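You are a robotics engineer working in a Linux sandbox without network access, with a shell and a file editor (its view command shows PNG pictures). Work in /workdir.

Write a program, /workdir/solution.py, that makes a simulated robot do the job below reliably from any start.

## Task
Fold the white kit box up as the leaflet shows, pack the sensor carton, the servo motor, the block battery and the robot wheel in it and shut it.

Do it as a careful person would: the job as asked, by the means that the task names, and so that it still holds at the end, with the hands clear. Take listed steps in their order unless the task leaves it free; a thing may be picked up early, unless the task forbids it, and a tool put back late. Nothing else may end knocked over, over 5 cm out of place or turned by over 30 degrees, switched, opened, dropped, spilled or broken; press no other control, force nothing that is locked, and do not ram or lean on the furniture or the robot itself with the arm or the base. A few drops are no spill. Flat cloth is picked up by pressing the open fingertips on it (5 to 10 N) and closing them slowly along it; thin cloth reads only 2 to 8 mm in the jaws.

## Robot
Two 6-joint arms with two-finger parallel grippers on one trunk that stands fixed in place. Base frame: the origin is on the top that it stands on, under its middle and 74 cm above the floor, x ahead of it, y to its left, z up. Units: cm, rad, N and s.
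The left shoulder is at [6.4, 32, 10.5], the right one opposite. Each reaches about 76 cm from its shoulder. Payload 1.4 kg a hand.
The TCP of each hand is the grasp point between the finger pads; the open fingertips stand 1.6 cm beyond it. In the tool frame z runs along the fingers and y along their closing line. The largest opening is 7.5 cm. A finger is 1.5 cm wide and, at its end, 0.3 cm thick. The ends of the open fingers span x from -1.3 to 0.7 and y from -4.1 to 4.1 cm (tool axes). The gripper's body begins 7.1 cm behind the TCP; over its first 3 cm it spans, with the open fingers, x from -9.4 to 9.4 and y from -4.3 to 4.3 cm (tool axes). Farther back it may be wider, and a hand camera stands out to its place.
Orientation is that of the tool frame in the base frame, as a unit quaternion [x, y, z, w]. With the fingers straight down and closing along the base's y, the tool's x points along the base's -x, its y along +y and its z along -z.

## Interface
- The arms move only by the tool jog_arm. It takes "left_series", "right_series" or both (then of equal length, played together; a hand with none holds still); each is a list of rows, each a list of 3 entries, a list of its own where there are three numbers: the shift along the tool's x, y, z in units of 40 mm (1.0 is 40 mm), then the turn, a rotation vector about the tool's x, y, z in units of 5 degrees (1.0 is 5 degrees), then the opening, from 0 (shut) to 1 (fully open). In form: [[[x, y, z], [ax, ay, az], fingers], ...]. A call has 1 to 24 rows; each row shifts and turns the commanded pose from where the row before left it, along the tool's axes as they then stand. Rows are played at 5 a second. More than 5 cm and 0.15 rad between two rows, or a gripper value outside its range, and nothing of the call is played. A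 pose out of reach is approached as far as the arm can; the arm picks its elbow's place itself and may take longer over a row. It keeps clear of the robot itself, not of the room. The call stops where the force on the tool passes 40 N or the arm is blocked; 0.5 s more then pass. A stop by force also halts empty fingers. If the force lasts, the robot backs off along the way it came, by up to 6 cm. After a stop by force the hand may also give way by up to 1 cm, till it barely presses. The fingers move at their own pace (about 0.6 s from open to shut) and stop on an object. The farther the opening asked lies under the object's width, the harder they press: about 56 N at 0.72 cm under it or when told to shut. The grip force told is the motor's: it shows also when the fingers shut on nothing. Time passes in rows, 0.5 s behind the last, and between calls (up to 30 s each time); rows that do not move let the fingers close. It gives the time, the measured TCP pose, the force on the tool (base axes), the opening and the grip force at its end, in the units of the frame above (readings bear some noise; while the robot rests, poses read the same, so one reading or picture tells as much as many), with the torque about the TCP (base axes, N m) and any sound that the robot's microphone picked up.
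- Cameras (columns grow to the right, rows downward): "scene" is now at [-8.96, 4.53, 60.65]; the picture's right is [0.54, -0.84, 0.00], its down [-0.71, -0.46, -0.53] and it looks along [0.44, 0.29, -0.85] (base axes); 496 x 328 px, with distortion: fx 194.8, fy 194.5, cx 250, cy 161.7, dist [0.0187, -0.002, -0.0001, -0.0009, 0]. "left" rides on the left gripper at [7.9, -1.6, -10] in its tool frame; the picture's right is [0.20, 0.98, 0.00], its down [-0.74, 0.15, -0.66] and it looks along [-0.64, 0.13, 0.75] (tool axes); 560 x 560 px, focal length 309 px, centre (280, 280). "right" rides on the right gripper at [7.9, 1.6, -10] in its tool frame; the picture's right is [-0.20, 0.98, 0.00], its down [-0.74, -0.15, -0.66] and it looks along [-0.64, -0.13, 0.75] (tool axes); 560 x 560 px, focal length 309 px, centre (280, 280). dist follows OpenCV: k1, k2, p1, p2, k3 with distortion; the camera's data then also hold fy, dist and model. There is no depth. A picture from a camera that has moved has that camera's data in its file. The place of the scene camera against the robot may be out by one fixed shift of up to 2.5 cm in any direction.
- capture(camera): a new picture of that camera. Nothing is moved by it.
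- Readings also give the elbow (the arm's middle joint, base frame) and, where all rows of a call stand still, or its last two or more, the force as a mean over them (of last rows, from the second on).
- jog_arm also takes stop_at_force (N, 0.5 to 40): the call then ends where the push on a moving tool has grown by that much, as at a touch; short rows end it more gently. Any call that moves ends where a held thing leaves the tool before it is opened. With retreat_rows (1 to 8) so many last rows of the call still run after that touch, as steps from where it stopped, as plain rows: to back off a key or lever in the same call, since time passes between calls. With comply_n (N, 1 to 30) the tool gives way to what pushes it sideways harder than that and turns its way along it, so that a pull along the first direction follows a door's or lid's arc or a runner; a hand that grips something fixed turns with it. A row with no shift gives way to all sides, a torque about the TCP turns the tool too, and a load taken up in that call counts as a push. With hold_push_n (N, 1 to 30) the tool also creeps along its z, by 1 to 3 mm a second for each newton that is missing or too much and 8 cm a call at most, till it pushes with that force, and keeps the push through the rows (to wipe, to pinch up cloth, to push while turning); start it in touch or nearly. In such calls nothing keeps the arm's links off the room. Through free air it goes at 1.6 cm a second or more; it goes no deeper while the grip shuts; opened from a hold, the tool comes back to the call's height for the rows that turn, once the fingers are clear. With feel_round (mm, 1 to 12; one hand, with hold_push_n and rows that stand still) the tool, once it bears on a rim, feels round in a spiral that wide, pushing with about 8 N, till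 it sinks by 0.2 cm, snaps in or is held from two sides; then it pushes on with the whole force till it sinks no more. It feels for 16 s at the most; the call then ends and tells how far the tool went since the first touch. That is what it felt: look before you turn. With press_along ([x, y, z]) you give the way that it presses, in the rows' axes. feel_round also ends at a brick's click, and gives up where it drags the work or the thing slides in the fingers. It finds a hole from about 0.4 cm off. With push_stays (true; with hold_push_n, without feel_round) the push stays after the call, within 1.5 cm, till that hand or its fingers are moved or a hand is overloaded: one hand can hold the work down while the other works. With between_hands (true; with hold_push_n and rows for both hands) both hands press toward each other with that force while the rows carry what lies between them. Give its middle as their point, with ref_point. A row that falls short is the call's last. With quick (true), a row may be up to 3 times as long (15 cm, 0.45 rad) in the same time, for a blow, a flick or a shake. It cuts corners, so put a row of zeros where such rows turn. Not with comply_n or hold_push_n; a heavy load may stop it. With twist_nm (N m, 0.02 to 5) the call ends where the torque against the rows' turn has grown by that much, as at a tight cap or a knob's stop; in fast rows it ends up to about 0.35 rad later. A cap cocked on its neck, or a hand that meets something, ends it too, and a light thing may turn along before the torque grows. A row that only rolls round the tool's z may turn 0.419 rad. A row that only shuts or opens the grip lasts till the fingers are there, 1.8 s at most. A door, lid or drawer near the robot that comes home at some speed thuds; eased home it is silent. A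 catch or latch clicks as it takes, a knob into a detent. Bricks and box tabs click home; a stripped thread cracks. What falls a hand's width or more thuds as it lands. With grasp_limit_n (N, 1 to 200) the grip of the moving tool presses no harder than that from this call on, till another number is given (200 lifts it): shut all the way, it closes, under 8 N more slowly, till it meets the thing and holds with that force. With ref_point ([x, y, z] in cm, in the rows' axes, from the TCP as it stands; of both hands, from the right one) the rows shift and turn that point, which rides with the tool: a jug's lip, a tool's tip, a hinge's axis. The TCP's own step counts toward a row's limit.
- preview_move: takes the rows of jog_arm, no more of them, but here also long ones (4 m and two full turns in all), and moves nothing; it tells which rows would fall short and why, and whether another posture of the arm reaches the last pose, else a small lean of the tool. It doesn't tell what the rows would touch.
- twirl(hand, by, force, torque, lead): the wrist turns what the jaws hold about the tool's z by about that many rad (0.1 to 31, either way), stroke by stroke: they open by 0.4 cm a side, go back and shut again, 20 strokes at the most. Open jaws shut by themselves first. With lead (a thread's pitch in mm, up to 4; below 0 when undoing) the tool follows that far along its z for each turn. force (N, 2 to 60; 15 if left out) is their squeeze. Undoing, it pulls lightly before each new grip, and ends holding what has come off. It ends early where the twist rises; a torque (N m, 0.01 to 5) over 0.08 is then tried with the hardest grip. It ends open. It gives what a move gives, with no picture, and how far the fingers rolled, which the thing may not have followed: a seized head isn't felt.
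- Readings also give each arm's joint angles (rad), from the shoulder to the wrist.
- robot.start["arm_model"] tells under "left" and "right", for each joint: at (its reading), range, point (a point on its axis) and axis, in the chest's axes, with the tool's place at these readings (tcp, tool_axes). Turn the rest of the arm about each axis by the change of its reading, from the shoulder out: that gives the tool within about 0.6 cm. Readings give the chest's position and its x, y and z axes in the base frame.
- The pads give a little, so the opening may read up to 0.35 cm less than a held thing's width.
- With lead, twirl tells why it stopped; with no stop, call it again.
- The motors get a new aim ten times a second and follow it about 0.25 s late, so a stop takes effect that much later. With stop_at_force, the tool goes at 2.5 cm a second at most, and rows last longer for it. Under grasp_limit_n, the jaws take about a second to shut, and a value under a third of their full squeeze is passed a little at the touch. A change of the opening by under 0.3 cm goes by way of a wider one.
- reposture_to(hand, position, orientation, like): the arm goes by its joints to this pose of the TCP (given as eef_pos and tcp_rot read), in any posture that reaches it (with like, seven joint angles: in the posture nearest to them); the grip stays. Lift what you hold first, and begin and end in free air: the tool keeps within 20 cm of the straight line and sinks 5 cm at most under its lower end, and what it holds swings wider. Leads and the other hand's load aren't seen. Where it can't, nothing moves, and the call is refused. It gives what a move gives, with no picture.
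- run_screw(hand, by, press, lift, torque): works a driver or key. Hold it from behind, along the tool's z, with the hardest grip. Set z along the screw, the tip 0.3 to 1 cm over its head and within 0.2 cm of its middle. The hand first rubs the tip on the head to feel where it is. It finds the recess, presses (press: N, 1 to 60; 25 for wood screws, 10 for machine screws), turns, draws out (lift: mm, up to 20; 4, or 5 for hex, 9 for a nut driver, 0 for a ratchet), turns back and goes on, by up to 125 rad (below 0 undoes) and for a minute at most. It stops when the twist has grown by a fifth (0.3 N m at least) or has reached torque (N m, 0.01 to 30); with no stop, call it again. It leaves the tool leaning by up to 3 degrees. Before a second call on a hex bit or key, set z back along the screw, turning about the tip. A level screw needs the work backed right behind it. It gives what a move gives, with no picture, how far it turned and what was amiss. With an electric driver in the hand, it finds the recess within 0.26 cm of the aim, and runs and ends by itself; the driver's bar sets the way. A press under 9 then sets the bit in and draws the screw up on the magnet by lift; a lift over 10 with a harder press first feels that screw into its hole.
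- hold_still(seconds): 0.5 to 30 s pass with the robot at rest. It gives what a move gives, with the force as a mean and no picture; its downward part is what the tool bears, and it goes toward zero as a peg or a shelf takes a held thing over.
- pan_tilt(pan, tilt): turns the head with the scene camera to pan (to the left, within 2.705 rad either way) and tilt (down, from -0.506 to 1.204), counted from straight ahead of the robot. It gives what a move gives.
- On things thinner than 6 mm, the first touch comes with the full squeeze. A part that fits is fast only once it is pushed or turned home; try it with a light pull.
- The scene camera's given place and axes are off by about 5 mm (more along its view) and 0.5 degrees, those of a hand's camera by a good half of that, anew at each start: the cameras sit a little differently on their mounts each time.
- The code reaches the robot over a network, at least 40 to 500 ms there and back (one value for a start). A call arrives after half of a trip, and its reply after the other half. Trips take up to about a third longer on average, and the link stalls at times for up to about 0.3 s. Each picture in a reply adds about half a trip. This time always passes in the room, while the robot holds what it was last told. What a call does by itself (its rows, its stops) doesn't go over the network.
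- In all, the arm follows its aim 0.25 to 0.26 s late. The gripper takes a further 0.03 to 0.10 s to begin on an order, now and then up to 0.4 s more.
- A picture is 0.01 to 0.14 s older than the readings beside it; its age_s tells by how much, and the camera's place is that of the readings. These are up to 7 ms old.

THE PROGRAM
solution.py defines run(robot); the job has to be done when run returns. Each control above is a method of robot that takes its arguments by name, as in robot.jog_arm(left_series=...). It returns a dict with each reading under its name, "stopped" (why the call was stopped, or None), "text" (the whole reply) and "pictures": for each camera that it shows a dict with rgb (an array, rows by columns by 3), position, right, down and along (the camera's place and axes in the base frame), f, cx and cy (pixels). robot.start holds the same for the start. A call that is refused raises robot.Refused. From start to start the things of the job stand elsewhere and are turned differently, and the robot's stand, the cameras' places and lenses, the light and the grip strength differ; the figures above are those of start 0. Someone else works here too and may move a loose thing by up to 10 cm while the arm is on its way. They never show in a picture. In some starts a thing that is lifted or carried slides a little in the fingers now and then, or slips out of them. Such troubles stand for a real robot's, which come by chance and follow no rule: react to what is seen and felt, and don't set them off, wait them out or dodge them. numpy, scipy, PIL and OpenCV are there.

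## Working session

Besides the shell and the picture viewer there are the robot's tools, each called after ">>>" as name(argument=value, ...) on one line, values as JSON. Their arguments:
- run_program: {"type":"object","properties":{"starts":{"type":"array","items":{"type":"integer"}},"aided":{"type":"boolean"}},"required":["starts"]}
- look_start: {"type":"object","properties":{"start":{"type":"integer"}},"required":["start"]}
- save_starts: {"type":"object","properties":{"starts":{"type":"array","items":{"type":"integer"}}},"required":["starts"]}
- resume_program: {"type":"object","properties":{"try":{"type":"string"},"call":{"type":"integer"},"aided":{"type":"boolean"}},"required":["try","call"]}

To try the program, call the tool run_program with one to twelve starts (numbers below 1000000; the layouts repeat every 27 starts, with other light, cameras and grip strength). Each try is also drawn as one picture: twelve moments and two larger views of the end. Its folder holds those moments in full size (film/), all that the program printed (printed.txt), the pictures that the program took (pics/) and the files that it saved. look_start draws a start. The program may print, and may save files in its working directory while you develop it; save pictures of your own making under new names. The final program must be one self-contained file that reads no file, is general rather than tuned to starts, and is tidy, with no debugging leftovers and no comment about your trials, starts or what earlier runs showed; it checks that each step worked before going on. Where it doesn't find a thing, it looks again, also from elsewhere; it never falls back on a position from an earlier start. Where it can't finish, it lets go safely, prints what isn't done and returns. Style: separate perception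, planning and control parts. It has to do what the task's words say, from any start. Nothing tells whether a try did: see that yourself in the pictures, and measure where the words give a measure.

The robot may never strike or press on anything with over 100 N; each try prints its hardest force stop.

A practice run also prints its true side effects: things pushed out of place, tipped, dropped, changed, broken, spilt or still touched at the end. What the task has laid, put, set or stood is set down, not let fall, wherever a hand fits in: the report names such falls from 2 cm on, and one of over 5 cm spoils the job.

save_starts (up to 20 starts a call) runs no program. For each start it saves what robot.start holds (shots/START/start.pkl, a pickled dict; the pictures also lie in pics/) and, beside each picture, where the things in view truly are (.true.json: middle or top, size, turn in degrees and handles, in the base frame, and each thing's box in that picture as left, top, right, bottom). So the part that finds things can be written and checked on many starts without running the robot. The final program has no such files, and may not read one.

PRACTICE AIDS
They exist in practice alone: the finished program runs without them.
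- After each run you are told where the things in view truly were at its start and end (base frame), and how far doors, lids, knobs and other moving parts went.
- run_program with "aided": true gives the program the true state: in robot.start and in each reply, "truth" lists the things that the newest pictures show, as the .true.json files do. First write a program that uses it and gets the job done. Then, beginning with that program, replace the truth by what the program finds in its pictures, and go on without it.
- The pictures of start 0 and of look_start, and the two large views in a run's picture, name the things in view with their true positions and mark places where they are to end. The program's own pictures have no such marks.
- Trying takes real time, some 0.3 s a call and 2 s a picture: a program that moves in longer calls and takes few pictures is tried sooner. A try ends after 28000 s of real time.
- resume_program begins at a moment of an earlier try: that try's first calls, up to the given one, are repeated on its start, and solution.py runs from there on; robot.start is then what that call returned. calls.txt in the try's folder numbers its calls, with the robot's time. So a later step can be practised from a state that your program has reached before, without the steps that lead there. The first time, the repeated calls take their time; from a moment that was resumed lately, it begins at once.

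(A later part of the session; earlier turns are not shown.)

>>> run_program(starts=[3,4,5,6,10,12,22,23], aided=true)

```text
start 3: the program ran to its end; ended at 813 s after 343 calls; force stops 0; side effects: none; picture: runs/041_start3/film.png
truly, at the start (base frame, cm): white kit box middle [20.3, -14.5, 0.2], turned 73.0 degrees; sensor carton middle [25.5, 5.9, 1.3], turned -153.0 degrees; white kit box inside top [20.2, -14.4, 0.3], turned 73.0 degrees; servo motor middle [22.0, 14.0, 1.4], turned -162.0 degrees; block battery middle [30.1, 17.5, 1.3], turned -151.0 degrees; robot wheel middle [33.5, 9.6, 1.3], turned -157.0 degrees; white kit box inner wall middle [34.0, -18.7, 0.2], turned to 0.0 degrees (shut 90.0, open 0.0); white kit box left front ear middle [26.0, -27.2, 0.2], turned to -0.0 degrees (shut 90.0, open 0.0); white kit box wall top middle [31.5, -17.9, 0.2], turned to -0.0 degrees (shut 90.0, open 0.0); white kit box front wall middle [29.0, -17.1, 0.2], turned to -0.0 degrees (shut 90.0, open 0.0); kit tray middle [27.8, 11.7, 0.6], turned -157.0 degrees; white kit box left side middle [17.2, -24.5, 0.2], turned to -0.0 degrees (shut 90.0, open 0.0); white kit box right front ear middle [32.3, -7.2, 0.2], turned to -0.0 degrees (shut 90.0, open 0.0); white kit box right side middle [23.5, -4.4, 0.2], turned to -0.0 degrees (shut 90.0, open 0.0); white kit box left back ear middle [8.7, -21.8, 0.2], turned to 0.0 degrees (shut 90.0, open 0.0); white kit box back wall middle [11.7, -11.8, 0.2], turned to -0.0 degrees (shut 90.0, open 0.0)
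truly, at the end (base frame, cm): white kit box middle [33.6, -12.6, 0.2], turned -71.0 degrees; sensor carton middle [25.2, 4.8, 1.3], turned -153.0 degrees; white kit box inside top [33.8, -12.5, 0.3], turned -71.0 degrees; servo motor middle [21.7, 12.8, 1.4], turned -162.0 degrees; block battery middle [29.8, 16.3, 1.3], turned -151.0 degrees; robot wheel middle [33.2, 8.4, 1.3], turned -157.0 degrees; white kit box back wall middle [42.2, -9.7, 0.2], turned to -0.1 degrees (shut 90.0, open 0.0); white kit box left side middle [30.9, -4.7, 2.5], turned to 84.3 degrees (shut 90.0, open 0.0); white kit box left back ear middle [39.3, -1.6, 2.5], turned to -4.4 degrees (shut 90.0, open 0.0); white kit box right side middle [36.3, -20.5, 2.5], turned to 85.0 degrees (shut 90.0, open 0.0); white kit box left front ear middle [23.2, -9.1, 2.7], turned to 35.3 degrees (shut 90.0, open 0.0); white kit box right back ear middle [44.9, -17.9, 2.5], turned to -7.0 degrees (shut 90.0, open 0.0); white kit box right front ear middle [29.3, -19.8, 2.8], turned to 88.6 degrees (shut 90.0, open 0.0); white kit box front wall middle [25.1, -15.5, 0.2], turned to 0.0 degrees (shut 90.0, open 0.0); white kit box lid middle [50.2, -6.9, 0.1], turned to -0.3 degrees (shut 90.0, open 0.0); white kit box wall top middle [22.5, -16.4, 0.2], turned to 0.1 degrees (shut 90.0, open 0.0)
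truly, parts that move: white kit box inner wall turns from 90 (shut) to 0 (open) degrees: 0 at the start, -0.1 to 30.5 on the way, 9.4 at the end; white kit box left front ear turns from 90 (shut) to 0 (open) degrees: -0 at the start, -16.6 to 64.9 on the way, 35.3 at the end; white kit box wall top turns from 90 (shut) to 0 (open) degrees: -0 at the start, -0 to 14.2 on the way, 0.1 at the end; white kit box front wall turns from 90 (shut) to 0 (open) degrees: -0 at the start, -0.2 to 0.3 on the way, 0 at the end; white kit box left side turns from 90 (shut) to 0 (open) degrees: -0 at the start, -0 to 142.1 on the way, 84.3 at the end; white kit box right front ear turns from 90 (shut) to 0 (open) degrees: -0 at the start, -19.5 to 172 on the way, 88.6 at the end; white kit box right side turns from 90 (shut) to 0 (open) degrees: -0 at the start, -0 to 143 on the way, 85 at the end; white kit box left back ear turns from 90 (shut) to 0 (open) degrees: 0 at the start, -16.6 to 0.2 on the way, -4.4 at the end

start 4: the program ran to its end; ended at 1206 s after 542 calls; force stops 0; side effects: none; picture: runs/041_start4/film.png
truly, at the start (base frame, cm): white kit box middle [23.3, -20.7, 0.2], turned 105.0 degrees; sensor carton middle [29.5, 16.2, 1.3], turned 95.0 degrees; white kit box inside top [23.2, -20.8, 0.3], turned 105.0 degrees; servo motor middle [38.2, 16.4, 1.4], turned 86.0 degrees; block battery middle [38.4, 7.6, 1.3], turned 97.0 degrees; robot wheel middle [29.8, 7.5, 1.3], turned 91.0 degrees; white kit box left front ear middle [35.0, -28.4, 0.2], turned to -0.0 degrees (shut 90.0, open 0.0); white kit box inner wall middle [37.2, -16.9, 0.2], turned to 0.0 degrees (shut 90.0, open 0.0); white kit box wall top middle [34.6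, -17.6, 0.2], turned to -0.0 degrees (shut 90.0, open 0.0); white kit box front wall middle [32.0, -18.3, 0.2], turned to -0.0 degrees (shut 90.0, open 0.0); white kit box left side middle [26.1, -30.9, 0.2], turned to -0.0 degrees (shut 90.0, open 0.0); kit tray middle [34.0, 11.9, 0.6], turned 91.0 degrees; white kit box left back ear middle [17.5, -33.2, 0.2], turned to 0.0 degrees (shut 90.0, open 0.0); white kit box right front ear middle [29.4, -8.2, 0.2], turned to -0.0 degrees (shut 90.0, open 0.0); white kit box back wall middle [14.6, -23.1, 0.2], turned to -0.0 degrees (shut 90.0, open 0.0); white kit box right side middle [20.5, -10.6, 0.2], turned to -0.0 degrees (shut 90.0, open 0.0)
truly, at the end (base frame, cm): white kit box middle [13.5, -6.1, 0.2], turned -119.0 degrees; white kit box inside top [13.6, -6.2, 0.3], turned -119.0 degrees; servo motor middle [38.2, 16.4, 1.4], turned 86.0 degrees; block battery middle [38.4, 7.6, 1.3], turned 97.0 degrees; robot wheel middle [29.8, 7.5, 1.3], turned 91.0 degrees; white kit box left back ear middle [22.0, -4.3, 2.7], turned to 85.0 degrees (shut 90.0, open 0.0); white kit box right back ear middle [16.4, -14.2, 2.6], turned to 87.1 degrees (shut 90.0, open 0.0); white kit box back wall middle [21.3, -10.4, 0.9], turned to 17.7 degrees (shut 90.0, open 0.0); white kit box inner wall middle [7.0, -2.5, 5.4], turned to 75.7 degrees (shut 90.0, open 0.0); white kit box left side middle [17.6, 1.2, 2.5], turned to 84.5 degrees (shut 90.0, open 0.0); white kit box right side middle [9.5, -13.3, 2.5], turned to 86.8 degrees (shut 90.0, open 0.0); white kit box left front ear middle [10.5, 1.8, 2.8], turned to 86.6 degrees (shut 90.0, open 0.0); white kit box right front ear middle [5.3, -7.6, 2.7], turned to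 87.7 degrees (shut 90.0, open 0.0); white kit box right lid wing middle [24.6, -20.7, 5.1], turned to 102.0 degrees (shut 90.0, open 0.0); white kit box lid flap middle [32.7, -16.8, 6.8], turned to 103.4 degrees (shut 90.0, open 0.0); white kit box front wall middle [6.4, -2.1, 2.0], turned to 52.4 degrees (shut 90.0, open 0.0)
truly, parts that move: white kit box left front ear turns from 90 (shut) to 0 (open) degrees: -0 at the start, -14.3 to 170.9 on the way, 86.6 at the end; white kit box inner wall turns from 90 (shut) to 0 (open) degrees: 0 at the start, 0 to 131.4 on the way, 75.7 at the end; white kit box wall top turns from 90 (shut) to 0 (open) degrees: -0 at the start, -12 to 58.2 on the way, 30.9 at the end; white kit box front wall turns from 90 (shut) to 0 (open) degrees: -0 at the start, -0.2 to 90.8 on the way, 52.4 at the end; white kit box left side turns from 90 (shut) to 0 (open) degrees: -0 at the start, -0 to 141.4 on the way, 84.5 at the end; white kit box left back ear turns from 90 (shut) to 0 (open) degrees: 0 at the start, -14.3 to 172 on the way, 85 at the end; white kit box right front ear turns from 90 (shut) to 0 (open) degrees: -0 at the start, -26.9 to 172 on the way, 87.7 at the end; white kit box back wall turns from 90 (shut) to 0 (open) degrees: -0 at the start, -0.9 to 54.8 on the way, 17.7 at the end

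start 5: the program crashed; ended at 1761 s after 831 calls; force stops 0; side effects: kit battery is still touched; kit servo is still touched; kit wheel was dropped, not set down; block battery was let fall 5 cm into its place; robot wheel was let fall 5 cm into its place; picture: runs/041_start5/film.png
truly, at the start (base frame, cm): white kit box middle [24.1, -11.9, 0.2], turned 81.0 degrees; sensor carton middle [30.7, 17.1, 1.3], turned -19.0 degrees; white kit box inside top [23.9, -11.8, 0.3], turned 81.0 degrees; servo motor middle [27.2, 9.1, 1.4], turned -28.0 degrees; block battery middle [19.1, 12.5, 1.3], turned -17.0 degrees; robot wheel middle [22.5, 20.4, 1.3], turned -23.0 degrees; white kit box left front ear middle [31.6, -23.7, 0.2], turned to -0.0 degrees (shut 90.0, open 0.0); white kit box inner wall middle [38.3, -14.1, 0.2], turned to -0.0 degrees (shut 90.0, open 0.0); white kit box wall top middle [35.6, -13.7, 0.2], turned to -0.0 degrees (shut 90.0, open 0.0); white kit box front wall middle [33.0, -13.3, 0.2], turned to -0.0 degrees (shut 90.0, open 0.0); white kit box left side middle [22.4, -22.2, 0.2], turned to -0.0 degrees (shut 90.0, open 0.0); kit tray middle [24.9, 14.8, 0.6], turned -23.0 degrees; white kit box right front ear middle [34.8, -2.9, 0.2], turned to -0.0 degrees (shut 90.0, open 0.0); white kit box left back ear middle [13.6, -20.8, 0.2], turned to 0.0 degrees (shut 90.0, open 0.0); white kit box back wall middle [15.2, -10.5, 0.2], turned to -0.0 degrees (shut 90.0, open 0.0); white kit box right side middle [25.7, -1.5, 0.2], turned to -0.0 degrees (shut 90.0, open 0.0)
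truly, at the end (base frame, cm): white kit box middle [26.1, -18.5, 0.2], turned -41.0 degrees; sensor carton middle [34.5, 14.9, 1.3], turned -23.0 degrees; white kit box inside top [26.2, -18.3, 0.3], turned -41.0 degrees; servo motor middle [35.6, 33.8, 17.8], turned 2.0 degrees; block battery middle [21.5, 11.2, 6.4], turned -29.0 degrees; robot wheel middle [26.3, 15.9, 1.3], turned -29.0 degrees; kit tray middle [28.9, 11.9, 0.6], turned -29.0 degrees; white kit box left lid wing middle [28.9, -4.0, 9.6], turned to 103.2 degrees (shut 90.0, open 0.0); white kit box left back ear middle [26.1, -10.1, 2.5], turned to 89.6 degrees (shut 90.0, open 0.0); white kit box lid middle [35.1, -7.9, 8.3], turned to 4.5 degrees (shut 90.0, open 0.0); white kit box left side middle [19.9, -13.2, 2.5], turned to 90.1 degrees (shut 90.0, open 0.0); white kit box back wall middle [31.5, -12.2, 1.8], turned to 45.8 degrees (shut 90.0, open 0.0); white kit box wall top middle [22.0, -23.3, 4.9], turned to 86.1 degrees (shut 90.0, open 0.0)
truly, parts that move: white kit box left front ear turns from 90 (shut) to 0 (open) degrees: -0 at the start, -17.1 to 172 on the way, 89.6 at the end; white kit box inner wall turns from 90 (shut) to 0 (open) degrees: -0 at the start, -0 to 136 on the way, 93 at the end; white kit box wall top turns from 90 (shut) to 0 (open) degrees: -0 at the start, -6.5 to 88.7 on the way, 86.1 at the end; white kit box front wall turns from 90 (shut) to 0 (open) degrees: -0 at the start, -0.2 to 92 on the way, 89.4 at the end; white kit box left side turns from 90 (shut) to 0 (open) degrees: -0 at the start, -0 to 142.2 on the way, 90.1 at the end; white kit box right front ear turns from 90 (shut) to 0 (open) degrees: -0 at the start, -14 to 172 on the way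, 89.6 at the end; white kit box left back ear turns from 90 (shut) to 0 (open) degrees: 0 at the start, -17 to 172 on the way, 89.6 at the end; white kit box back wall turns from 90 (shut) to 0 (open) degrees: -0 at the start, -0.9 to 90.5 on the way, 45.8 at the end
Traceback (most recent call last):
  File "solution.py", line 2075, in run
    try: main(Dev(rec))
         ~~~~^^^^^^^^^^
  File "solution.py", line 2131, in main
    d.mark('packed'); scan((0,))
    ~~~~~~^^^^^^^^^^
  File "solution.py", line 2015, in mark
    self.robot.states[name] = (len(self.robot.log) - 1, pickle.dumps(dict(E={k: v for k, v in vars(self.E).items() if k != 'last_fit'}, mem=self.mem,
                                                        ~~~~~~~~~~~~^^^^^^^^^^^^^^^^^^^^^^^^^^^^^^^^^^^^^^^^^^^^^^^^^^^^^^^^^^^^^^^^^^^^^^^^^^^^^^^^^
_pickle.PicklingError: Can't pickle <class '<run_path>.Part'>: import of module '<run_path>' failed

start 6: the program ran to its end; ended at 1078 s after 589 calls; force stops 3, the hardest at 40 N; side effects: none; picture: runs/041_start6/film.png
truly, at the start (base frame, cm): white kit box middle [25.6, -11.7, 0.2], turned 101.0 degrees; sensor carton middle [29.9, 18.9, 1.3], turned -109.0 degrees; white kit box inside top [25.5, -11.7, 0.3], turned 101.0 degrees; servo motor middle [21.8, 22.3, 1.4], turned -118.0 degrees; block battery middle [25.2, 30.4, 1.3], turned -107.0 degrees; robot wheel middle [33.1, 27.1, 1.3], turned -113.0 degrees; white kit box left front ear middle [36.8, -20.2, 0.2], turned to -0.0 degrees (shut 90.0, open 0.0); kit tray middle [27.5, 24.6, 0.6], turned -113.0 degrees; white kit box left side middle [27.7, -22.0, 0.2], turned to -0.0 degrees (shut 90.0, open 0.0); white kit box front wall middle [34.5,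 -9.9, 0.2], turned to -0.0 degrees (shut 90.0, open 0.0); white kit box wall top middle [37.1, -9.4, 0.2], turned to -0.0 degrees (shut 90.0, open 0.0); white kit box inner wall middle [39.7, -8.9, 0.2], turned to 0.0 degrees (shut 90.0, open 0.0); white kit box left back ear middle [18.9, -23.8, 0.2], turned to 0.0 degrees (shut 90.0, open 0.0); white kit box back wall middle [16.8, -13.5, 0.2], turned to -0.0 degrees (shut 90.0, open 0.0); white kit box right front ear middle [32.6, 0.4, 0.2], turned to -0.0 degrees (shut 90.0, open 0.0); white kit box left lid wing middle [10.1, -24.5, 0.2], turned to 0.0 degrees (shut 90.0, open 0.0)
truly, at the end (base frame, cm): white kit box middle [28.3, -7.1, 0.2], turned 169.0 degrees; sensor carton middle [29.9, 18.9, 1.3], turned -109.0 degrees; white kit box inside top [28.3, -7.3, 0.3], turned 169.0 degrees; servo motor middle [21.8, 22.3, 1.4], turned -118.0 degrees; block battery middle [25.2, 30.4, 1.3], turned -107.0 degrees; robot wheel middle [33.1, 27.1, 1.3], turned -113.0 degrees; white kit box wall top middle [29.5, -0.9, 4.9], turned to 78.4 degrees (shut 90.0, open 0.0); white kit box inner wall middle [29.4, -1.2, 2.7], turned to 100.5 degrees (shut 90.0, open 0.0); white kit box front wall middle [29.6, -0.5, 2.5], turned to 89.5 degrees (shut 90.0, open 0.0); white kit box right front ear middle [24.3, 0.1, 2.6], turned to 89.6 degrees (shut 90.0, open 0.0); white kit box right side middle [20.3, -5.5, 2.5], turned to 88.6 degrees (shut 90.0, open 0.0); white kit box right back ear middle [21.6, -12.3, 2.6], turned to 88.6 degrees (shut 90.0, open 0.0); white kit box left front ear middle [34.7, -1.9, 2.6], turned to 89.6 degrees (shut 90.0, open 0.0); white kit box left side middle [36.4, -8.7, 2.5], turned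 to 88.6 degrees (shut 90.0, open 0.0); white kit box left back ear middle [32.6, -14.4, 2.6], turned to 88.3 degrees (shut 90.0, open 0.0); white kit box back wall middle [26.6, -16.0, 0.2], turned to 0.0 degrees (shut 90.0, open 0.0)
truly, parts that move: white kit box left front ear turns from 90 (shut) to 0 (open) degrees: -0 at the start, -14.2 to 172 on the way, 89.6 at the end; white kit box left side turns from 90 (shut) to 0 (open) degrees: -0 at the start, -0 to 141.3 on the way, 88.6 at the end; white kit box front wall turns from 90 (shut) to 0 (open) degrees: -0 at the start, -2.1 to 90.7 on the way, 89.5 at the end; white kit box wall top turns from 90 (shut) to 0 (open) degrees: -0 at the start, -0 to 80.8 on the way, 78.4 at the end; white kit box inner wall turns from 90 (shut) to 0 (open) degrees: 0 at the start, -0.2 to 124.2 on the way, 100.5 at the end; white kit box left back ear turns from 90 (shut) to 0 (open) degrees: 0 at the start, -14.2 to 172 on the way, 88.3 at the end; white kit box back wall turns from 90 (shut) to 0 (open) degrees: -0 at the start, -1.1 to 0.6 on the way, 0 at the end; white kit box right front ear turns from 90 (shut) to 0 (open) degrees: -0 at the start, -11.1 to 165.6 on the way, 89.6 at the end

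start 10: the program ran to its end; ended at 1379 s after 629 calls; force stops 2, the hardest at 46 N; side effects: none; picture: runs/041_start10/film.png
truly, at the start (base frame, cm): white kit box middle [27.9, -19.7, 0.2], turned 134.0 degrees; sensor carton middle [36.2, 25.7, 1.3], turned -61.0 degrees; white kit box inside top [27.8, -19.9, 0.3], turned 134.0 degrees; servo motor middle [28.3, 22.0, 1.4], turned -70.0 degrees; block battery middle [24.5, 30.0, 1.3], turned -59.0 degrees; robot wheel middle [32.3, 33.6, 1.3], turned -65.0 degrees; white kit box left side middle [35.2, -27.3, 0.2], turned to -0.0 degrees (shut 90.0, open 0.0); white kit box left front ear middle [41.8, -20.9, 0.2], turned to -0.0 degrees (shut 90.0, open 0.0); kit tray middle [30.4, 27.9, 0.6], turned -65.0 degrees; white kit box left back ear middle [28.7, -33.5, 0.2], turned to 0.0 degrees (shut 90.0, open 0.0); white kit box front wall middle [34.4, -13.5, 0.2], turned to -0.0 degrees (shut 90.0, open 0.0); white kit box wall top middle [36.3, -11.6, 0.2], turned to -0.0 degrees (shut 90.0, open 0.0); white kit box back wall middle [21.4, -26.0, 0.2], turned to -0.0 degrees (shut 90.0, open 0.0); white kit box inner wall middle [38.2, -9.8, 0.2], turned to 0.0 degrees (shut 90.0, open 0.0); white kit box left lid wing middle [21.6, -38.9, 0.2], turned to 0.0 degrees (shut 90.0, open 0.0); white kit box lid middle [15.3, -31.9, 0.2], turned to -0.0 degrees (shut 90.0, open 0.0)
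truly, at the end (base frame, cm): white kit box middle [40.1, 22.4, 2.2], turned 141.0 degrees; white kit box inside top [40.0, 22.2, 2.4], turned 141.0 degrees; servo motor middle [28.3, 22.0, 1.4], turned -70.0 degrees; block battery middle [24.5, 30.0, 1.3], turned -59.0 degrees; robot wheel middle [32.3, 33.6, 1.3], turned -65.0 degrees; white kit box right side middle [34.0, 27.7, 5.6], turned to 82.9 degrees (shut 90.0, open 0.0); white kit box right front ear middle [40.3, 31.0, 4.6], turned to 86.9 degrees (shut 90.0, open 0.0); white kit box inner wall middle [45.6, 28.3, 6.3], turned to 74.4 degrees (shut 90.0, open 0.0); white kit box right back ear middle [32.1, 21.1, 6.5], turned to 87.8 degrees (shut 90.0, open 0.0); white kit box front wall middle [45.4, 28.7, 2.9], turned to 51.7 degrees (shut 90.0, open 0.0); kit tray middle [30.4, 27.9, 0.6], turned -65.0 degrees; white kit box left front ear middle [48.7, 24.0, 3.2], turned to 87.9 degrees (shut 90.0, open 0.0); white kit box back wall middle [34.5, 15.4, 2.9], turned to -15.9 degrees (shut 90.0, open 0.0); white kit box left side middle [46.9, 17.2, 3.5], turned to 84.8 degrees (shut 90.0, open 0.0); white kit box left back ear middle [40.5, 11.8, 5.1], turned to 41.4 degrees (shut 90.0, open 0.0); white kit box right lid wing middle [21.6, 14.7, 3.1], turned to 1.1 degrees (shut 90.0, open 0.0)
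truly, parts that move: white kit box left side turns from 90 (shut) to 0 (open) degrees: -0 at the start, -0 to 142.1 on the way, 84.8 at the end; white kit box left front ear turns from 90 (shut) to 0 (open) degrees: -0 at the start, -16.9 to 172 on the way, 87.9 at the end; white kit box left back ear turns from 90 (shut) to 0 (open) degrees: 0 at the start, -16.8 to 172 on the way, 41.4 at the end; white kit box front wall turns from 90 (shut) to 0 (open) degrees: -0 at the start, -0.2 to 90.7 on the way, 51.7 at the end; white kit box wall top turns from 90 (shut) to 0 (open) degrees: -0 at the start, -8.3 to 59.5 on the way, 32.6 at the end; white kit box back wall turns from 90 (shut) to 0 (open) degrees: -0 at the start, -20.8 to 6.9 on the way, -15.9 at the end; white kit box inner wall turns from 90 (shut) to 0 (open) degrees: 0 at the start, 0 to 128.7 on the way, 74.4 at the end; white kit box left lid wing turns from 90 (shut) to 0 (open) degrees: 0 at the start, 0 to 0.7 on the way, 0.7 at the end

start 12: the program ran to its end; ended at 852 s after 380 calls; force stops 0; side effects: kit box is still touched; kit box front is still touched; kit box inner is still touched; kit box lid is still touched; kit box flap is still touched; kit box left side is still touched; picture: runs/041_start12/film.png
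truly, at the start (base frame, cm): white kit box middle [25.2, -14.5, 0.2], turned 77.0 degrees; sensor carton middle [27.2, 21.4, 1.3], turned 3.0 degrees; white kit box inside top [25.0, -14.5, 0.3], turned 77.0 degrees; servo motor middle [27.0, 12.6, 1.4], turned -6.0 degrees; block battery middle [18.2, 12.7, 1.3], turned 5.0 degrees; robot wheel middle [18.4, 21.3, 1.3], turned -1.0 degrees; white kit box left front ear middle [31.8, -26.8, 0.2], turned to -0.0 degrees (shut 90.0, open 0.0); white kit box inner wall middle [39.2, -17.7, 0.2], turned to -0.0 degrees (shut 90.0, open 0.0); white kit box wall top middle [36.6, -17.1, 0.2], turned to -0.0 degrees (shut 90.0, open 0.0); white kit box front wall middle [34.0, -16.5, 0.2], turned to -0.0 degrees (shut 90.0, open 0.0); white kit box left side middle [22.8, -24.7, 0.2], turned to -0.0 degrees (shut 90.0, open 0.0); kit tray middle [22.7, 17.0, 0.6], turned -1.0 degrees; white kit box right front ear middle [36.5, -6.3, 0.2], turned to -0.0 degrees (shut 90.0, open 0.0); white kit box left back ear middle [14.1, -22.7, 0.2], turned to 0.0 degrees (shut 90.0, open 0.0); white kit box right side middle [27.5, -4.3, 0.2], turned to -0.0 degrees (shut 90.0, open 0.0); white kit box back wall middle [16.4, -12.5, 0.2], turned to -0.0 degrees (shut 90.0, open 0.0)
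truly, at the end (base frame, cm): white kit box middle [21.5, -24.3, 7.3], turned 134.0 degrees; sensor carton middle [27.2, 21.4, 1.3], turned 3.0 degrees; white kit box inside top [21.4, -24.4, 7.3], turned 134.0 degrees; servo motor middle [27.0, 12.6, 1.4], turned -6.0 degrees; block battery middle [18.2, 12.7, 1.3], turned 5.0 degrees; robot wheel middle [18.4, 21.3, 1.3], turned -1.0 degrees; white kit box inner wall middle [23.6, -14.7, 15.9], turned to -38.8 degrees (shut 90.0, open 0.0); white kit box wall top middle [23.1, -16.6, 14.2], turned to 2.1 degrees (shut 90.0, open 0.0); white kit box front wall middle [23.9, -17.9, 11.9], turned to 53.9 degrees (shut 90.0, open 0.0); white kit box back wall middle [16.9, -31.3, 4.6], turned to 26.3 degrees (shut 90.0, open 0.0); white kit box right back ear middle [13.5, -25.9, 3.6], turned to 88.8 degrees (shut 90.0, open 0.0); white kit box left side middle [26.0, -30.1, 13.8], turned to 49.3 degrees (shut 90.0, open 0.0); white kit box right side middle [15.0, -19.2, 4.5], turned to 83.5 degrees (shut 90.0, open 0.0); white kit box right front ear middle [19.4, -15.9, 8.9], turned to 88.6 degrees (shut 90.0, open 0.0); white kit box left front ear middle [26.4, -23.6, 16.6], turned to 88.0 degrees (shut 90.0, open 0.0); white kit box left back ear middle [20.6, -35.0, 11.0], turned to 64.0 degrees (shut 90.0, open 0.0)
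truly, parts that move: white kit box left front ear turns from 90 (shut) to 0 (open) degrees: -0 at the start, -10.6 to 172 on the way, 88 at the end; white kit box inner wall turns from 90 (shut) to 0 (open) degrees: -0 at the start, -38.8 to 128.8 on the way, -38.8 at the end; white kit box wall top turns from 90 (shut) to 0 (open) degrees: -0 at the start, -8 to 59.1 on the way, 2.1 at the end; white kit box front wall turns from 90 (shut) to 0 (open) degrees: -0 at the start, -0.1 to 90.7 on the way, 53.9 at the end; white kit box left side turns from 90 (shut) to 0 (open) degrees: -0 at the start, -0 to 139.6 on the way, 49.3 at the end; white kit box right front ear turns from 90 (shut) to 0 (open) degrees: -0 at the start, -12.5 to 172 on the way, 88.6 at the end; white kit box left back ear turns from 90 (shut) to 0 (open) degrees: 0 at the start, -10.5 to 172 on the way, 64 at the end; white kit box right side turns from 90 (shut) to 0 (open) degrees: -0 at the start, -0 to 140.5 on the way, 83.5 at the end

start 22: the program ran to its end; ended at 289 s after 164 calls; force stops 0; side effects: kit box is still touched; picture: runs/041_start22/film.png
truly, at the start (base frame, cm): white kit box middle [23.5, -18.4, 0.2], turned 90.0 degrees; sensor carton middle [18.6, 12.7, 1.3], turned 94.0 degrees; white kit box inside top [23.3, -18.4, 0.3], turned 90.0 degrees; servo motor middle [27.4, 12.8, 1.4], turned 85.0 degrees; block battery middle [27.4, 4.0, 1.3], turned 96.0 degrees; robot wheel middle [18.8, 3.9, 1.3], turned 90.0 degrees; white kit box left front ear middle [32.7, -28.9, 0.2], turned to -0.0 degrees (shut 90.0, open 0.0); white kit box inner wall middle [37.8, -18.4, 0.2], turned to 0.0 degrees (shut 90.0, open 0.0); white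 kit box wall top middle [35.2, -18.4, 0.2], turned to -0.0 degrees (shut 90.0, open 0.0); white kit box front wall middle [32.5, -18.4, 0.2], turned to -0.0 degrees (shut 90.0, open 0.0); white kit box left side middle [23.5, -28.9, 0.2], turned to -0.0 degrees (shut 90.0, open 0.0); white kit box right front ear middle [32.7, -7.9, 0.2], turned to -0.0 degrees (shut 90.0, open 0.0); white kit box left back ear middle [14.5, -28.9, 0.2], turned to 0.0 degrees (shut 90.0, open 0.0); kit tray middle [23.0, 8.4, 0.6], turned 90.0 degrees; white kit box right side middle [23.5, -7.9, 0.2], turned to -0.0 degrees (shut 90.0, open 0.0); white kit box back wall middle [14.4, -18.4, 0.2], turned to -0.0 degrees (shut 90.0, open 0.0)
truly, at the end (base frame, cm): white kit box middle [23.6, -19.6, 0.2], turned 90.0 degrees; white kit box inside top [23.4, -19.6, 0.3], turned 90.0 degrees; robot wheel middle [18.8, 3.9, 1.3], turned 90.0 degrees; white kit box back wall middle [14.6, -19.5, 0.2], turned to 0.0 degrees (shut 90.0, open 0.0); white kit box right side middle [23.6, -11.2, 2.5], turned to 83.6 degrees (shut 90.0, open 0.0); white kit box right back ear middle [14.6, -11.1, 2.5], turned to -0.4 degrees (shut 90.0, open 0.0); white kit box left side middle [23.5, -30.0, 0.7], turned to 14.3 degrees (shut 90.0, open 0.0); white kit box left back ear middle [14.6, -30.0, 0.7], turned to 0.2 degrees (shut 90.0, open 0.0); white kit box front wall middle [32.6, -19.6, 0.2], turned to 0.2 degrees (shut 90.0, open 0.0); white kit box lid middle [6.1, -19.5, 0.2], turned to -0.0 degrees (shut 90.0, open 0.0); white kit box right front ear middle [32.9, -11.2, 2.5], turned to -0.4 degrees (shut 90.0, open 0.0); white kit box wall top middle [35.3, -19.6, 0.2], turned to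 -0.1 degrees (shut 90.0, open 0.0); white kit box right lid wing middle [5.8, -10.0, 0.2], turned to 0.0 degrees (shut 90.0, open 0.0); white kit box left front ear middle [32.8, -30.0, 0.7], turned to 0.1 degrees (shut 90.0, open 0.0); white kit box left lid wing middle [5.7, -29.0, 0.2], turned to 0.0 degrees (shut 90.0, open 0.0); white kit box inner wall middle [37.9, -19.6, 0.2], turned to -0.0 degrees (shut 90.0, open 0.0)
truly, parts that move: white kit box left front ear turns from 90 (shut) to 0 (open) degrees: -0 at the start, -0 to 0.1 on the way, 0.1 at the end; white kit box inner wall turns from 90 (shut) to 0 (open) degrees: 0 at the start, 0 to 0 on the way, -0 at the end; white kit box wall top turns from 90 (shut) to 0 (open) degrees: -0 at the start, -0.1 to -0 on the way, -0.1 at the end; white kit box front wall turns from 90 (shut) to 0 (open) degrees: -0 at the start, -0 to 0.4 on the way, 0.2 at the end; white kit box left side turns from 90 (shut) to 0 (open) degrees: -0 at the start, -0 to 39.5 on the way, 14.3 at the end; white kit box right front ear turns from 90 (shut) to 0 (open) degrees: -0 at the start, -13 to -0 on the way, -0.4 at the end; white kit box left back ear turns from 90 (shut) to 0 (open) degrees: 0 at the start, 0 to 0.2 on the way, 0.2 at the end; white kit box right side turns from 90 (shut) to 0 (open) degrees: -0 at the start, -0 to 140.7 on the way, 83.6 at the end

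start 23: the program crashed; ended at 1680 s after 769 calls; force stops 5, the hardest at 40 N; side effects: kit wheel is still touched; kit sensor is still touched; kit servo was dropped, not set down; servo motor was let fall 6 cm into its place; picture: runs/041_start23/film.png
truly, at the start (base frame, cm): white kit box middle [23.5, -15.9, 0.2], turned 100.0 degrees; sensor carton middle [23.0, 11.5, 1.3], turned -153.0 degrees; white kit box inside top [23.3, -15.9, 0.3], turned 100.0 degrees; servo motor middle [19.6, 19.5, 1.4], turned -162.0 degrees; block battery middle [27.7, 23.0, 1.3], turned -151.0 degrees; robot wheel middle [31.0, 15.1, 1.3], turned -157.0 degrees; white kit box left front ear middle [34.3, -24.7, 0.2], turned to -0.0 degrees (shut 90.0, open 0.0); white kit box left side middle [25.2, -26.3, 0.2], turned to -0.0 degrees (shut 90.0, open 0.0); white kit box inner wall middle [37.6, -13.5, 0.2], turned to 0.0 degrees (shut 90.0, open 0.0); white kit box wall top middle [35.0, -14.0, 0.2], turned to -0.0 degrees (shut 90.0, open 0.0); white kit box front wall middle [32.4, -14.4, 0.2], turned to -0.0 degrees (shut 90.0, open 0.0); kit tray middle [25.3, 17.2, 0.6], turned -157.0 degrees; white kit box left back ear middle [16.4, -27.8, 0.2], turned to 0.0 degrees (shut 90.0, open 0.0); white kit box right front ear middle [30.8, -4.0, 0.2], turned to -0.0 degrees (shut 90.0, open 0.0); white kit box back wall middle [14.6, -17.4, 0.2], turned to -0.0 degrees (shut 90.0, open 0.0); white kit box right side middle [21.7, -5.5, 0.2], turned to -0.0 degrees (shut 90.0, open 0.0)
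truly, at the end (base frame, cm): white kit box middle [24.4, -14.5, 0.2], turned 1.0 degrees; sensor carton middle [22.9, 11.1, 7.7], turned -154.0 degrees; white kit box inside top [24.4, -14.4, 0.3], turned 1.0 degrees; servo motor middle [21.9, 18.9, 1.4], turned -160.0 degrees; block battery middle [27.7, 23.1, 1.3], turned -151.0 degrees; robot wheel middle [36.5, 33.3, 20.8], turned -114.0 degrees; white kit box lid flap middle [24.2, 3.7, 12.1], turned to 103.4 degrees (shut 90.0, open 0.0); white kit box lid middle [24.2, 0.5, 7.1], turned to -0.6 degrees (shut 90.0, open 0.0); kit tray middle [25.4, 17.3, 0.6], turned -157.0 degrees; white kit box left lid wing middle [16.9, -0.4, 8.6], turned to 103.3 degrees (shut 90.0, open 0.0); white kit box right lid wing middle [31.5, -0.3, 8.6], turned to 103.1 degrees (shut 90.0, open 0.0); white kit box back wall middle [24.3, -6.1, 1.7], turned to 39.9 degrees (shut 90.0, open 0.0); white kit box left back ear middle [18.5, -8.4, 2.8], turned to 91.8 degrees (shut 90.0, open 0.0); white kit box right back ear middle [30.1, -8.1, 2.8], turned to 88.5 degrees (shut 90.0, open 0.0); white kit box left side middle [15.9, -14.6, 2.5], turned to 83.5 degrees (shut 90.0, open 0.0); white kit box right side middle [32.8, -14.4, 2.5], turned to 82.1 degrees (shut 90.0, open 0.0)
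truly, parts that move: white kit box left front ear turns from 90 (shut) to 0 (open) degrees: -0 at the start, -12.2 to 172 on the way, 88.9 at the end; white kit box left side turns from 90 (shut) to 0 (open) degrees: -0 at the start, -0 to 140.3 on the way, 83.5 at the end; white kit box inner wall turns from 90 (shut) to 0 (open) degrees: 0 at the start, -0.5 to 155 on the way, 91.8 at the end; white kit box wall top turns from 90 (shut) to 0 (open) degrees: -0 at the start, -12.5 to 33.2 on the way, 1.5 at the end; white kit box front wall turns from 90 (shut) to 0 (open) degrees: -0 at the start, -0.2 to 89.4 on the way, 39.1 at the end; white kit box left back ear turns from 90 (shut) to 0 (open) degrees: 0 at the start, -48 to 172 on the way, 91.8 at the end; white kit box right front ear turns from 90 (shut) to 0 (open) degrees: -0 at the start, -6.6 to 172 on the way, 90 at the end; white kit box back wall turns from 90 (shut) to 0 (open) degrees: -0 at the start, -0.9 to 91.3 on the way, 39.9 at the end
Traceback (most recent call last):
  File "solution.py", line 2075, in run
    try: main(Dev(rec))
         ~~~~^^^^^^^^^^
  File "solution.py", line 2131, in main
    d.mark('packed'); scan((0,))
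    ~~~~~~^^^^^^^^^^
  File "solution.py", line 2015, in mark
    self.robot.states[name] = (len(self.robot.log) - 1, pickle.dumps(dict(E={k: v for k, v in vars(self.E).items() if k != 'last_fit'}, mem=self.mem,
                                                        ~~~~~~~~~~~~^^^^^^^^^^^^^^^^^^^^^^^^^^^^^^^^^^^^^^^^^^^^^^^^^^^^^^^^^^^^^^^^^^^^^^^^^^^^^^^^^
_pickle.PicklingError: Can't pickle <class '<run_path>.Part'>: import of module '<run_path>' failed
```

```bash
cd /workdir; cat > tools/brief.py <<'E'
import sys,re
# usage: brief.py run [t0 t1]  -> one line per task
L=open('/workdir/runs/%s/out.txt'%sys.argv[1]).read().split('\n'); t0,t1=(map(float,sys.argv[2:4]) if len(sys.argv)>2 else (0,1e9)); t=0; out=[]
for l in L:
    m=re.search(r' t(\d+) ',l+' '); t=int(m[1]) if m else t
    if not t0<=t<=t1: continue
    l=re.sub(r"\('(\w)[\w ]*?(\w)?', (-?)1\)",lambda m:m[0].replace("('",'').replace("', -1)",'-').replace("', 1)",'+'),l)
    if l.startswith('=='): out.append(re.sub(r' box .*','',l[3:]).strip()+':'); continue
    if not out: out.append('')
    if l.startswith(('steer','touch','held','  look','seat','gripped','top')): 
        if l.startswith('  look') and 'False' in l: out[-1]+=' LOOKFAIL'
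        continue
    if l.startswith('ready'): out[-1]+=' '+(re.search(r'\[.*?\]',l)[0]); continue
    if l.startswith(('BLOCKED','STOP','  !','goal')): out[-1]+=' <'+re.sub(r'stopped in|the | hand|out of reach, approached as far as the arm can','',l.strip())[:110]+'>'; continue
    a=' '.join(re.findall(r'\S+=-?\d+',l)); 
    if l.startswith(('lifted','bent','left','shut','slid','eased','rocked','taken','down','pressed','lowered')):
        out[-1]+=' |'+l[:2]+' '+a
        if l.startswith(('shut','taken','rocked')): out[-1]+=' '+re.search(r'w\S+',l[7:])[0]
        if l.startswith('slid') and 'box' in l: out[-1]+=l[l.index('box')+3:]
print('\n'.join(out))
E
for s in 3 22; do echo "#### $s"; python3 tools/brief.py 041_start$s | cut -c1-250; done
```

```text
#### 3

EdgeLift side+ t79: [0.7 r 1 5 -3.5] |li S+=3 |le 
EdgeLift side+ t104: [0.9 r 1 5 -3.5] |li S+=38 |le S+=14
Overbend side+ t127: [2.6 l 0 28 0] |be S+=139 fe+=-9 be+=-9 |le S+=85 fe+=-7 be+=-7
move side- t183: <goal [ 30.   -28.   250.02] 4.1 11 t183> [1.3 r S+ 1 0] |sl S+=85 [31.5, -28.3, 0.2] -20.0 t0
EdgeLift side- t224: [0.7 r 1 5 -3.5] |li S-=8 |le 
EdgeLift side- t253: [0.6 r 1 5 -3.5] |li S-=41 |le S-=16
Overbend side- t279: <! left  row 6 (row 6: arm would meet other arm; short by 1.3 cm and 0.0 rad)> <BLOCKED left does not reach there t296> <! left  row 1 (row 1: arm would meet other arm; short by 0.7 cm and 0.017 rad)>
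Overbend side- t305: <! left  row 6 (row 6: arm would meet other arm; short by 1.3 cm and 0.0 rad)> <BLOCKED left does not reach there t323>
Overbend side- t331: <! left  row 6 (row 6: arm would meet other arm; short by 1.0 cm and 0.0 rad)> <BLOCKED left does not reach there t350>
Overbend side- t359: <! left  row 1 (row 1: arm would meet other arm; short by 0.9 cm and 0.017 rad)> <BLOCKED left does not reach there t378> <! left  row 4 (row 4: arm would meet other arm; short by 1.2 cm and 0.0 rad)> <! left  row 1 (row 1: arm w
Overbend side- t390: <! left  row 5 (row 5: arm would meet other arm; short by 0.8 cm and 0.0 rad)> <BLOCKED left does not reach there t409>
Overbend side- t419: [2.0 l 180 18 30] |be S-=139 fe-=-8 be-=-8 |le S-=85 fe-=-5 be-=-5
EdgeLift inner wall t482: [0.5 r -1 0 -1.6] |li WT=14 IW=30 |le WT=1 IW=9
EarFold front ear+ t517: [1.4 r 15 [-10. -15.] |be S+=73 fe+=172 |le fe+=89
move front ear- t549: <goal [ 28.   -10.   190.01] 4.3 0 t549> [1.3 r S+ -1 0] |sl S+=86 [29.0, -10.4, 0.2] -80.0 t0
EarFold front ear- t582: [2.2 l 0 [-10.   0.] |be S-=100 fe-=1 LOOKFAIL |le S-=85
EarFold front ear- t615: LOOKFAIL [2.2 l 0 [-10.   0.] |be S-=89 LOOKFAIL |le S-=85
EarFold front ear- t649: LOOKFAIL [2.2 l 0 [-10.   0.] |be S-=88 LOOKFAIL |le S-=85
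EarFold front ear- t674: LOOKFAIL [2.2 l 0 [-10.   0.] |be S-=89 LOOKFAIL |le S-=85
EarFold front ear- t699: LOOKFAIL [2.2 l 0 [-10.   0.] |be S-=87 LOOKFAIL |le S-=85
EarFold front ear- t724: LOOKFAIL [2.2 l 0 [-10.   0.] |be S-=89 LOOKFAIL |le S-=85
EarFold front ear- t748: LOOKFAIL [2.2 l 0 [-10.   0.] |be S-=90 <! left  row 3 (row 3: arm would meet other arm; short by 1.7 cm and 0.087 rad)> <BLOCKED left does not reach there t771 S-=85 box [29.0, -12.6, 0.2] -69.0 t0> <! right  row 1 (row 1: a
EarFold front ear- t779: [2.2 l 0 [-10.   0.] <! left  row 9 (row 9: arm would meet other arm; short by 0.3 cm and 0.017 rad)> <BLOCKED left does not reach there t803 BW=2 fe-=63 box [28.8, -13.0, 0.3] -69.0 t2> <! left  row 4 (row 4: arm would meet 
#### 22

EdgeLift side+ t72: [1.5 r 1 0 0] |li S+=14 |le 
Overbend side+ t95: [2.6 l 0 28 0] |be S+=138 fe+=-7 be+=-7 |le S+=84 fe+=-0 be+=-0
EdgeLift side- t146: [0.9 r -1 -5 3.5] |li S-=9 |le 
EdgeLift side- t174: [1.0 r -1 -5 3.5] |li S-=40 |le S-=14
Overbend side- t195: <! left  row 3 (row 3: arm would meet other arm; short by 1.1 cm and 0.0 rad)> <BLOCKED left does not reach there t205> <! left  row 1 (row 1: arm would meet other arm; short by 0.4 cm and 0.017 rad)>
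Overbend side- t209: <! left  row 7 (row 7: arm would meet robot's body; short by 1.8 cm and 0.052 rad)> <BLOCKED left does not reach there t214> <! left  row 1 (row 1: arm would meet robot's body; short by 0.4 cm and 0.0 rad)> <! left  row 1 (row 1:
Overbend side- t217: <! left  row 5 (row 5: arm would meet robot's body; short by 0.8 cm and 0.0 rad)> <BLOCKED left does not reach there t222> <! left  row 1 (row 1: arm would meet robot's body; short by 0.4 cm and 0.0 rad)>
Overbend side- t226: <! left  row 6 (row 6: arm would meet robot's body; short by 2.5 cm and 0.07 rad)> <BLOCKED left does not reach there t232> <! left  row 1 (row 1: arm would meet robot's body; short by 0.4 cm and 0.017 rad)> <! left  row 1 (row 1
Overbend side- t234: <! left  row 1 (row 1: arm would meet other arm; short by 1.2 cm and 0.0 rad)> <BLOCKED left does not reach there t238> <! left  row 1 (row 1: arm would meet other arm; short by 0.4 cm and 0.017 rad)> <! left  row 1 (row 1: arm w
Overbend side- t241: <! left  row 1 (row 1: arm would meet other arm; short by 2.6 cm and 0.0 rad)> <BLOCKED left does not reach there t244> <! left  row 4 (row 4: arm would meet other arm; short by 1.4 cm and 0.0 rad)> <! left  row 1 (row 1: arm wou
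Overbend side- t247: <! left  row 1 (row 1: arm would meet other arm; short by 2.6 cm and 0.0 rad)> <BLOCKED left does not reach there t251  box [23.6, -19.5, 0.2] 90.0 t0> <! left  row 1 (row 1: arm would meet other arm; short by 0.3 cm and 0.017 ra
Overbend side- t254: <! left  row 1 (row 1: arm would meet other arm; short by 2.6 cm and 0.0 rad)> <BLOCKED left does not reach there t257> <! left  row 1 (row 1: arm would meet other arm; short by 0.4 cm and 0.017 rad)> <! left  row 1 (row 1: arm w
Overbend side- t260: <! left  row 1 (row 1: arm would meet other arm; short by 2.6 cm and 0.0 rad)> <BLOCKED left does not reach there t263> <! left  row 1 (row 1: arm would meet other arm; short by 0.4 cm and 0.017 rad)> <! left  row 1 (row 1: arm w
Overbend side- t266: <! left  row 1 (row 1: arm would meet other arm; short by 2.6 cm and 0.0 rad)> <BLOCKED left does not reach there t270> <! left  row 1 (row 1: arm would meet other arm; short by 0.4 cm and 0.017 rad)> <! left  row 1 (row 1: arm w
Overbend side- t272: <! left  row 1 (row 1: arm would meet other arm; short by 2.6 cm and 0.0 rad)> <BLOCKED left does not reach there t276  box [23.6, -19.6, 0.2] 90.0 t0> <! left  row 1 (row 1: arm would meet other arm; short by 0.4 cm and 0.017 ra
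Overbend side- t278: <! left  row 1 (row 1: arm would meet other arm; short by 2.6 cm and 0.0 rad)> <BLOCKED left does not reach there t282> <! left  row 1 (row 1: arm would meet other arm; short by 0.4 cm and 0.017 rad)> <! left  row 1 (row 1: arm w
```

```bash
cd /workdir; cat > tools/selfcol.py <<'E'
import sys,re,glob; sys.path.insert(0,'/workdir/tools')
from lib import *
def cmd_paths(log):
    """commanded joint poses for each row of each jog call"""
    aim={h:(np.array(log[0][2][h+'_eef_pos']),Rotation.from_quat(log[0][2][h+'_tcp_rot']).as_matrix()) for h in HANDS}; op={h:7.5 for h in HANDS}; prev=log[0][2]
    for i,(n,k,r) in enumerate(log):
        if n!='jog_arm': continue
        N=max(len(k.get(h+'_series',[])) for h in HANDS); rows=[]
        for j in range(N):
            for h in HANDS:
                if h+'_series' in k:
                    s,w,o=k[h+'_series'][j]; p,R=aim[h]; aim[h]=(p+R@np.array(s)*4,R@from_rotvec(np.radians(5)*np.array(w))); op[h]=o*7.5
            rows.append({h:(inverse(h,*aim[h])[0],op[h]) for h in HANDS})
        msg={h:r[key] for h in HANDS for key in r if key.startswith(h) and 'out of reach' in key}
        meas={h:(np.array(r[h+'_eef_pos']),Rotation.from_quat(r[h+'_tcp_rot']).as_matrix()) for h in HANDS}
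        yield i,rows,msg,r,k,meas
        for h in HANDS:
            if r['stopped'] or h in msg: aim[h]=meas[h]
NAMES=['f%d'%(i//2) for i in range(20)]+['h%d'%i for i in range(11)]+['w0','w1']+['fa%d'%i for i in range(6)]+['ua%d'%i for i in range(5)]
if __name__=='__main__':
  for run in sys.argv[1:]:
    log,_=load(run); seen=0
    for i,rows,msg,r,k,meas in cmd_paths(log):
        for h,m in msg.items():
            j=int(re.search(r'row (\d+)',m)[1])-1; row=rows[j]
            a=arm_balls(h,*row[h]); b=arm_balls(OTHER[h],*row[OTHER[h]]); D=np.linalg.norm(a[0][:,None]-b[0],axis=2)-a[1][:,None]-b[1]; u,v=np.unravel_index(D.argmin(),D.shape)
            mast=np.linalg.norm(a[0][:,:2],axis=1)-MAST_RADIUS-a[1]
            if j>0 or 0: print(run[4:],i,h[0],j+1,len(rows),re.sub(r'.*would meet (the )?','',m)[:32],'mut %.1f %s/%s'%(D.min(),NAMES[u],NAMES[v]),'mast %.1f %s'%(mast.min(),NAMES[mast.argmin()]),a[0][mast.argmin()].round(0),'body %.1f'%body_clearance(h,*a))
E
python3 tools/selfcol.py 041_start{3,22,4,5,6,10,12,23} 040_start22 2>&1 | cut -c1-170; python3 - <<'E'
import pickle
log=pickle.load(open('/workdir/runs/041_start22/log.pkl','rb'))
for n,k,r in log:
    if any('out of reach' in x for x in r): print(r['text'][-900:]); break
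E
```

```text
start3 131 l 6 6 other arm; short by 1.3 cm and 0 mut 1.8 f6/ua4 mast 2.7 fa3 [10.  3. 28.] body 2.7
start3 142 l 6 6 other arm; short by 1.3 cm and 0 mut 1.9 f6/ua4 mast 2.8 fa3 [10.  3. 28.] body 2.8
start3 152 l 6 6 other arm; short by 1.0 cm and 0 mut 1.9 f6/ua4 mast 2.8 fa3 [10.  3. 28.] body 2.8
start3 164 l 4 11 other arm; short by 1.2 cm and 0 mut 2.2 f6/ua4 mast 2.7 fa3 [10.  3. 30.] body 2.7
start3 175 l 5 6 other arm; short by 0.8 cm and 0 mut 2.1 f6/ua4 mast 2.8 fa3 [10.  3. 29.] body 2.8
start3 323 l 3 15 other arm; short by 1.7 cm and 0 mut 3.4 w0/fa5 mast 4.7 fa1 [13.  0. 38.] body 4.7
start3 337 l 9 19 other arm; short by 0.3 cm and 0 mut -0.5 w0/ua1 mast 3.5 fa3 [11.  3. 30.] body 3.5
start3 338 l 4 8 other arm; short by 1.3 cm and 0 mut -0.7 w0/ua1 mast 3.2 fa3 [10.  4. 32.] body 3.2
start22 101 l 3 9 other arm; short by 1.1 cm and 0 mut 0.0 w0/ua2 mast 1.8 fa4 [ 9.  3. 28.] body 1.8
start22 106 l 7 9 robot's body; short by 1.8 cm an mut -0.2 w0/ua3 mast 2.0 fa4 [10.  2. 26.] body 2.0
start22 112 l 5 9 robot's body; short by 0.8 cm an mut -0.3 w0/ua2 mast 1.9 fa4 [ 9.  3. 27.] body 1.9
start22 117 l 6 9 robot's body; short by 2.5 cm an mut 0.2 w0/ua3 mast 2.0 fa4 [10.  3. 26.] body 2.0
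start22 128 l 4 10 other arm; short by 1.4 cm and 0 mut 0.0 w0/ua2 mast 2.0 fa4 [ 9.  3. 28.] body 2.0
start4 259 r 8 9 other arm; short by 0.8 cm and 0 mut -0.7 h1/w0 mast 22.0 fa5 [  2. -30.  36.] body 4.3
start4 273 r 8 9 other arm; short by 0.5 cm and 0 mut -0.6 h1/w0 mast 21.9 fa5 [  2. -30.  36.] body 4.2
start4 315 l 5 13 other arm; short by 0.2 cm and 0 mut -1.4 w0/ua2 mast 3.1 fa4 [11.  2. 26.] body 3.1
start4 353 r 15 16 other arm; short by 0.4 cm and 0 mut -1.0 ua2/w0 mast 22.8 ua4 [  8. -30.  10.] body 15.1
start4 358 l 3 5 other arm; short by 0.6 cm and 0 mut 1.7 w0/fa5 mast 5.1 fa3 [13.  3. 34.] body 5.1
start6 373 l 6 9 robot's body; short by 1.8 cm an mut 0.4 w0/ua3 mast 2.1 fa4 [10.  3. 26.] body 2.1
start6 379 l 5 9 robot's body; short by 0.8 cm an mut 0.7 w0/ua2 mast 2.2 fa4 [10.  3. 27.] body 2.2
start6 384 l 5 9 robot's body; short by 0.7 cm an mut 0.7 w0/ua2 mast 2.2 fa4 [10.  3. 27.] body 2.2
start6 389 l 5 9 robot's body; short by 0.6 cm an mut 0.7 w0/ua2 mast 2.2 fa4 [10.  3. 27.] body 2.2
start6 394 l 5 9 robot's body; short by 0.8 cm an mut 0.7 w0/ua2 mast 2.2 fa4 [10.  3. 27.] body 2.2
start6 399 l 5 9 robot's body; short by 0.4 cm an mut 0.7 w0/ua2 mast 2.2 fa4 [10.  3. 27.] body 2.2
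start6 405 l 5 9 robot's body; short by 0.9 cm an mut 0.7 w0/ua2 mast 2.2 fa4 [10.  3. 27.] body 2.2
start6 410 l 5 9 robot's body; short by 0.7 cm an mut 0.7 w0/ua2 mast 2.2 fa4 [10.  3. 27.] body 2.2
start6 415 l 5 9 robot's body; short by 0.6 cm an mut 0.7 w0/ua2 mast 2.2 fa4 [10.  3. 27.] body 2.2
start6 420 l 5 9 robot's body; short by 0.6 cm an mut 0.7 w0/ua2 mast 2.2 fa4 [10.  3. 27.] body 2.2
start6 426 l 5 9 robot's body; short by 0.6 cm an mut 0.7 w0/ua2 mast 2.2 fa4 [10.  3. 27.] body 2.2
start12 356 l 5 13 other arm; short by 0.1 cm and 0 mut -1.9 w0/ua2 mast 2.7 fa4 [10.  3. 27.] body 2.7
start12 357 r 2 8 other arm; short by 0.8 cm and 0 mut -0.7 ua2/w0 mast 21.8 f0 [ 24. -11.   3.] body 11.6
start22 130 l 2 9 other arm; short by 0.6 cm and 0 mut 0.1 w0/ua1 mast 1.7 fa4 [ 9.  3. 28.] body 1.7
start22 134 l 6 9 robot's body; short by 1.2 cm an mut 0.7 w0/ua3 mast 1.2 fa3 [ 9. -0. 27.] body 1.2
start22 141 l 2 9 other arm; short by 1.1 cm and 0 mut 0.5 w0/ua1 mast 2.1 fa4 [10.  3. 28.] body 2.1
start22 145 l 6 9 robot's body; short by 1.5 cm an mut 0.6 w0/ua3 mast 1.2 fa3 [ 9. -0. 27.] body 1.2
start22 154 l 2 9 other arm; short by 1.2 cm and 0 mut 0.2 w0/ua1 mast 1.8 fa4 [ 9.  3. 28.] body 1.8
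5.17]
left_tcp_rot: [0.919, 0.361, 0.016, 0.156]
left_ft_force: [1.6, -6.5, 1.1]
left_wrist_torque: [0.06, 0.07, 0.01]
left_gripper_width: 0.01
left_gripper_force: 38.6
left_joint angles: [1.45, 0.878, 0.0, 0.892, 1.075, 1.679, -0.96]
left_elbow: [8.71, 7.8, 27.48]
left hand out of reach, approached as far as the arm can: row 3 (row 3: the arm would meet the other arm; short by 1.1 cm and 0.0 rad)
right_eef_pos: [35.56, -33.1, 20.76]
right_tcp_rot: [0.052, 0.974, -0.01, 0.22]
right_ft_force: [-1.8, 1.5, -1.1]
right_wrist_torque: [-0.05, 0.04, 0.02]
right_gripper_width: 0.01
right_gripper_force: 41.7
right_joint angles: [-0.106, -0.099, 0.0, 1.606, 1.194, 1.567, 0.002]
right_elbow: [5.89, -30.23, 36.54]
left joints allow a turn about the tool's z of: [0.0, 0.0]
chest position: [-0.0, 0.0, 10.49]
chest axes: [[1.0, 0.0, 0.0], [0.0, 1.0, 0.0], [0.0, 0.0, 1.0]]
head pan, tilt: [0.002, 1.051]
```

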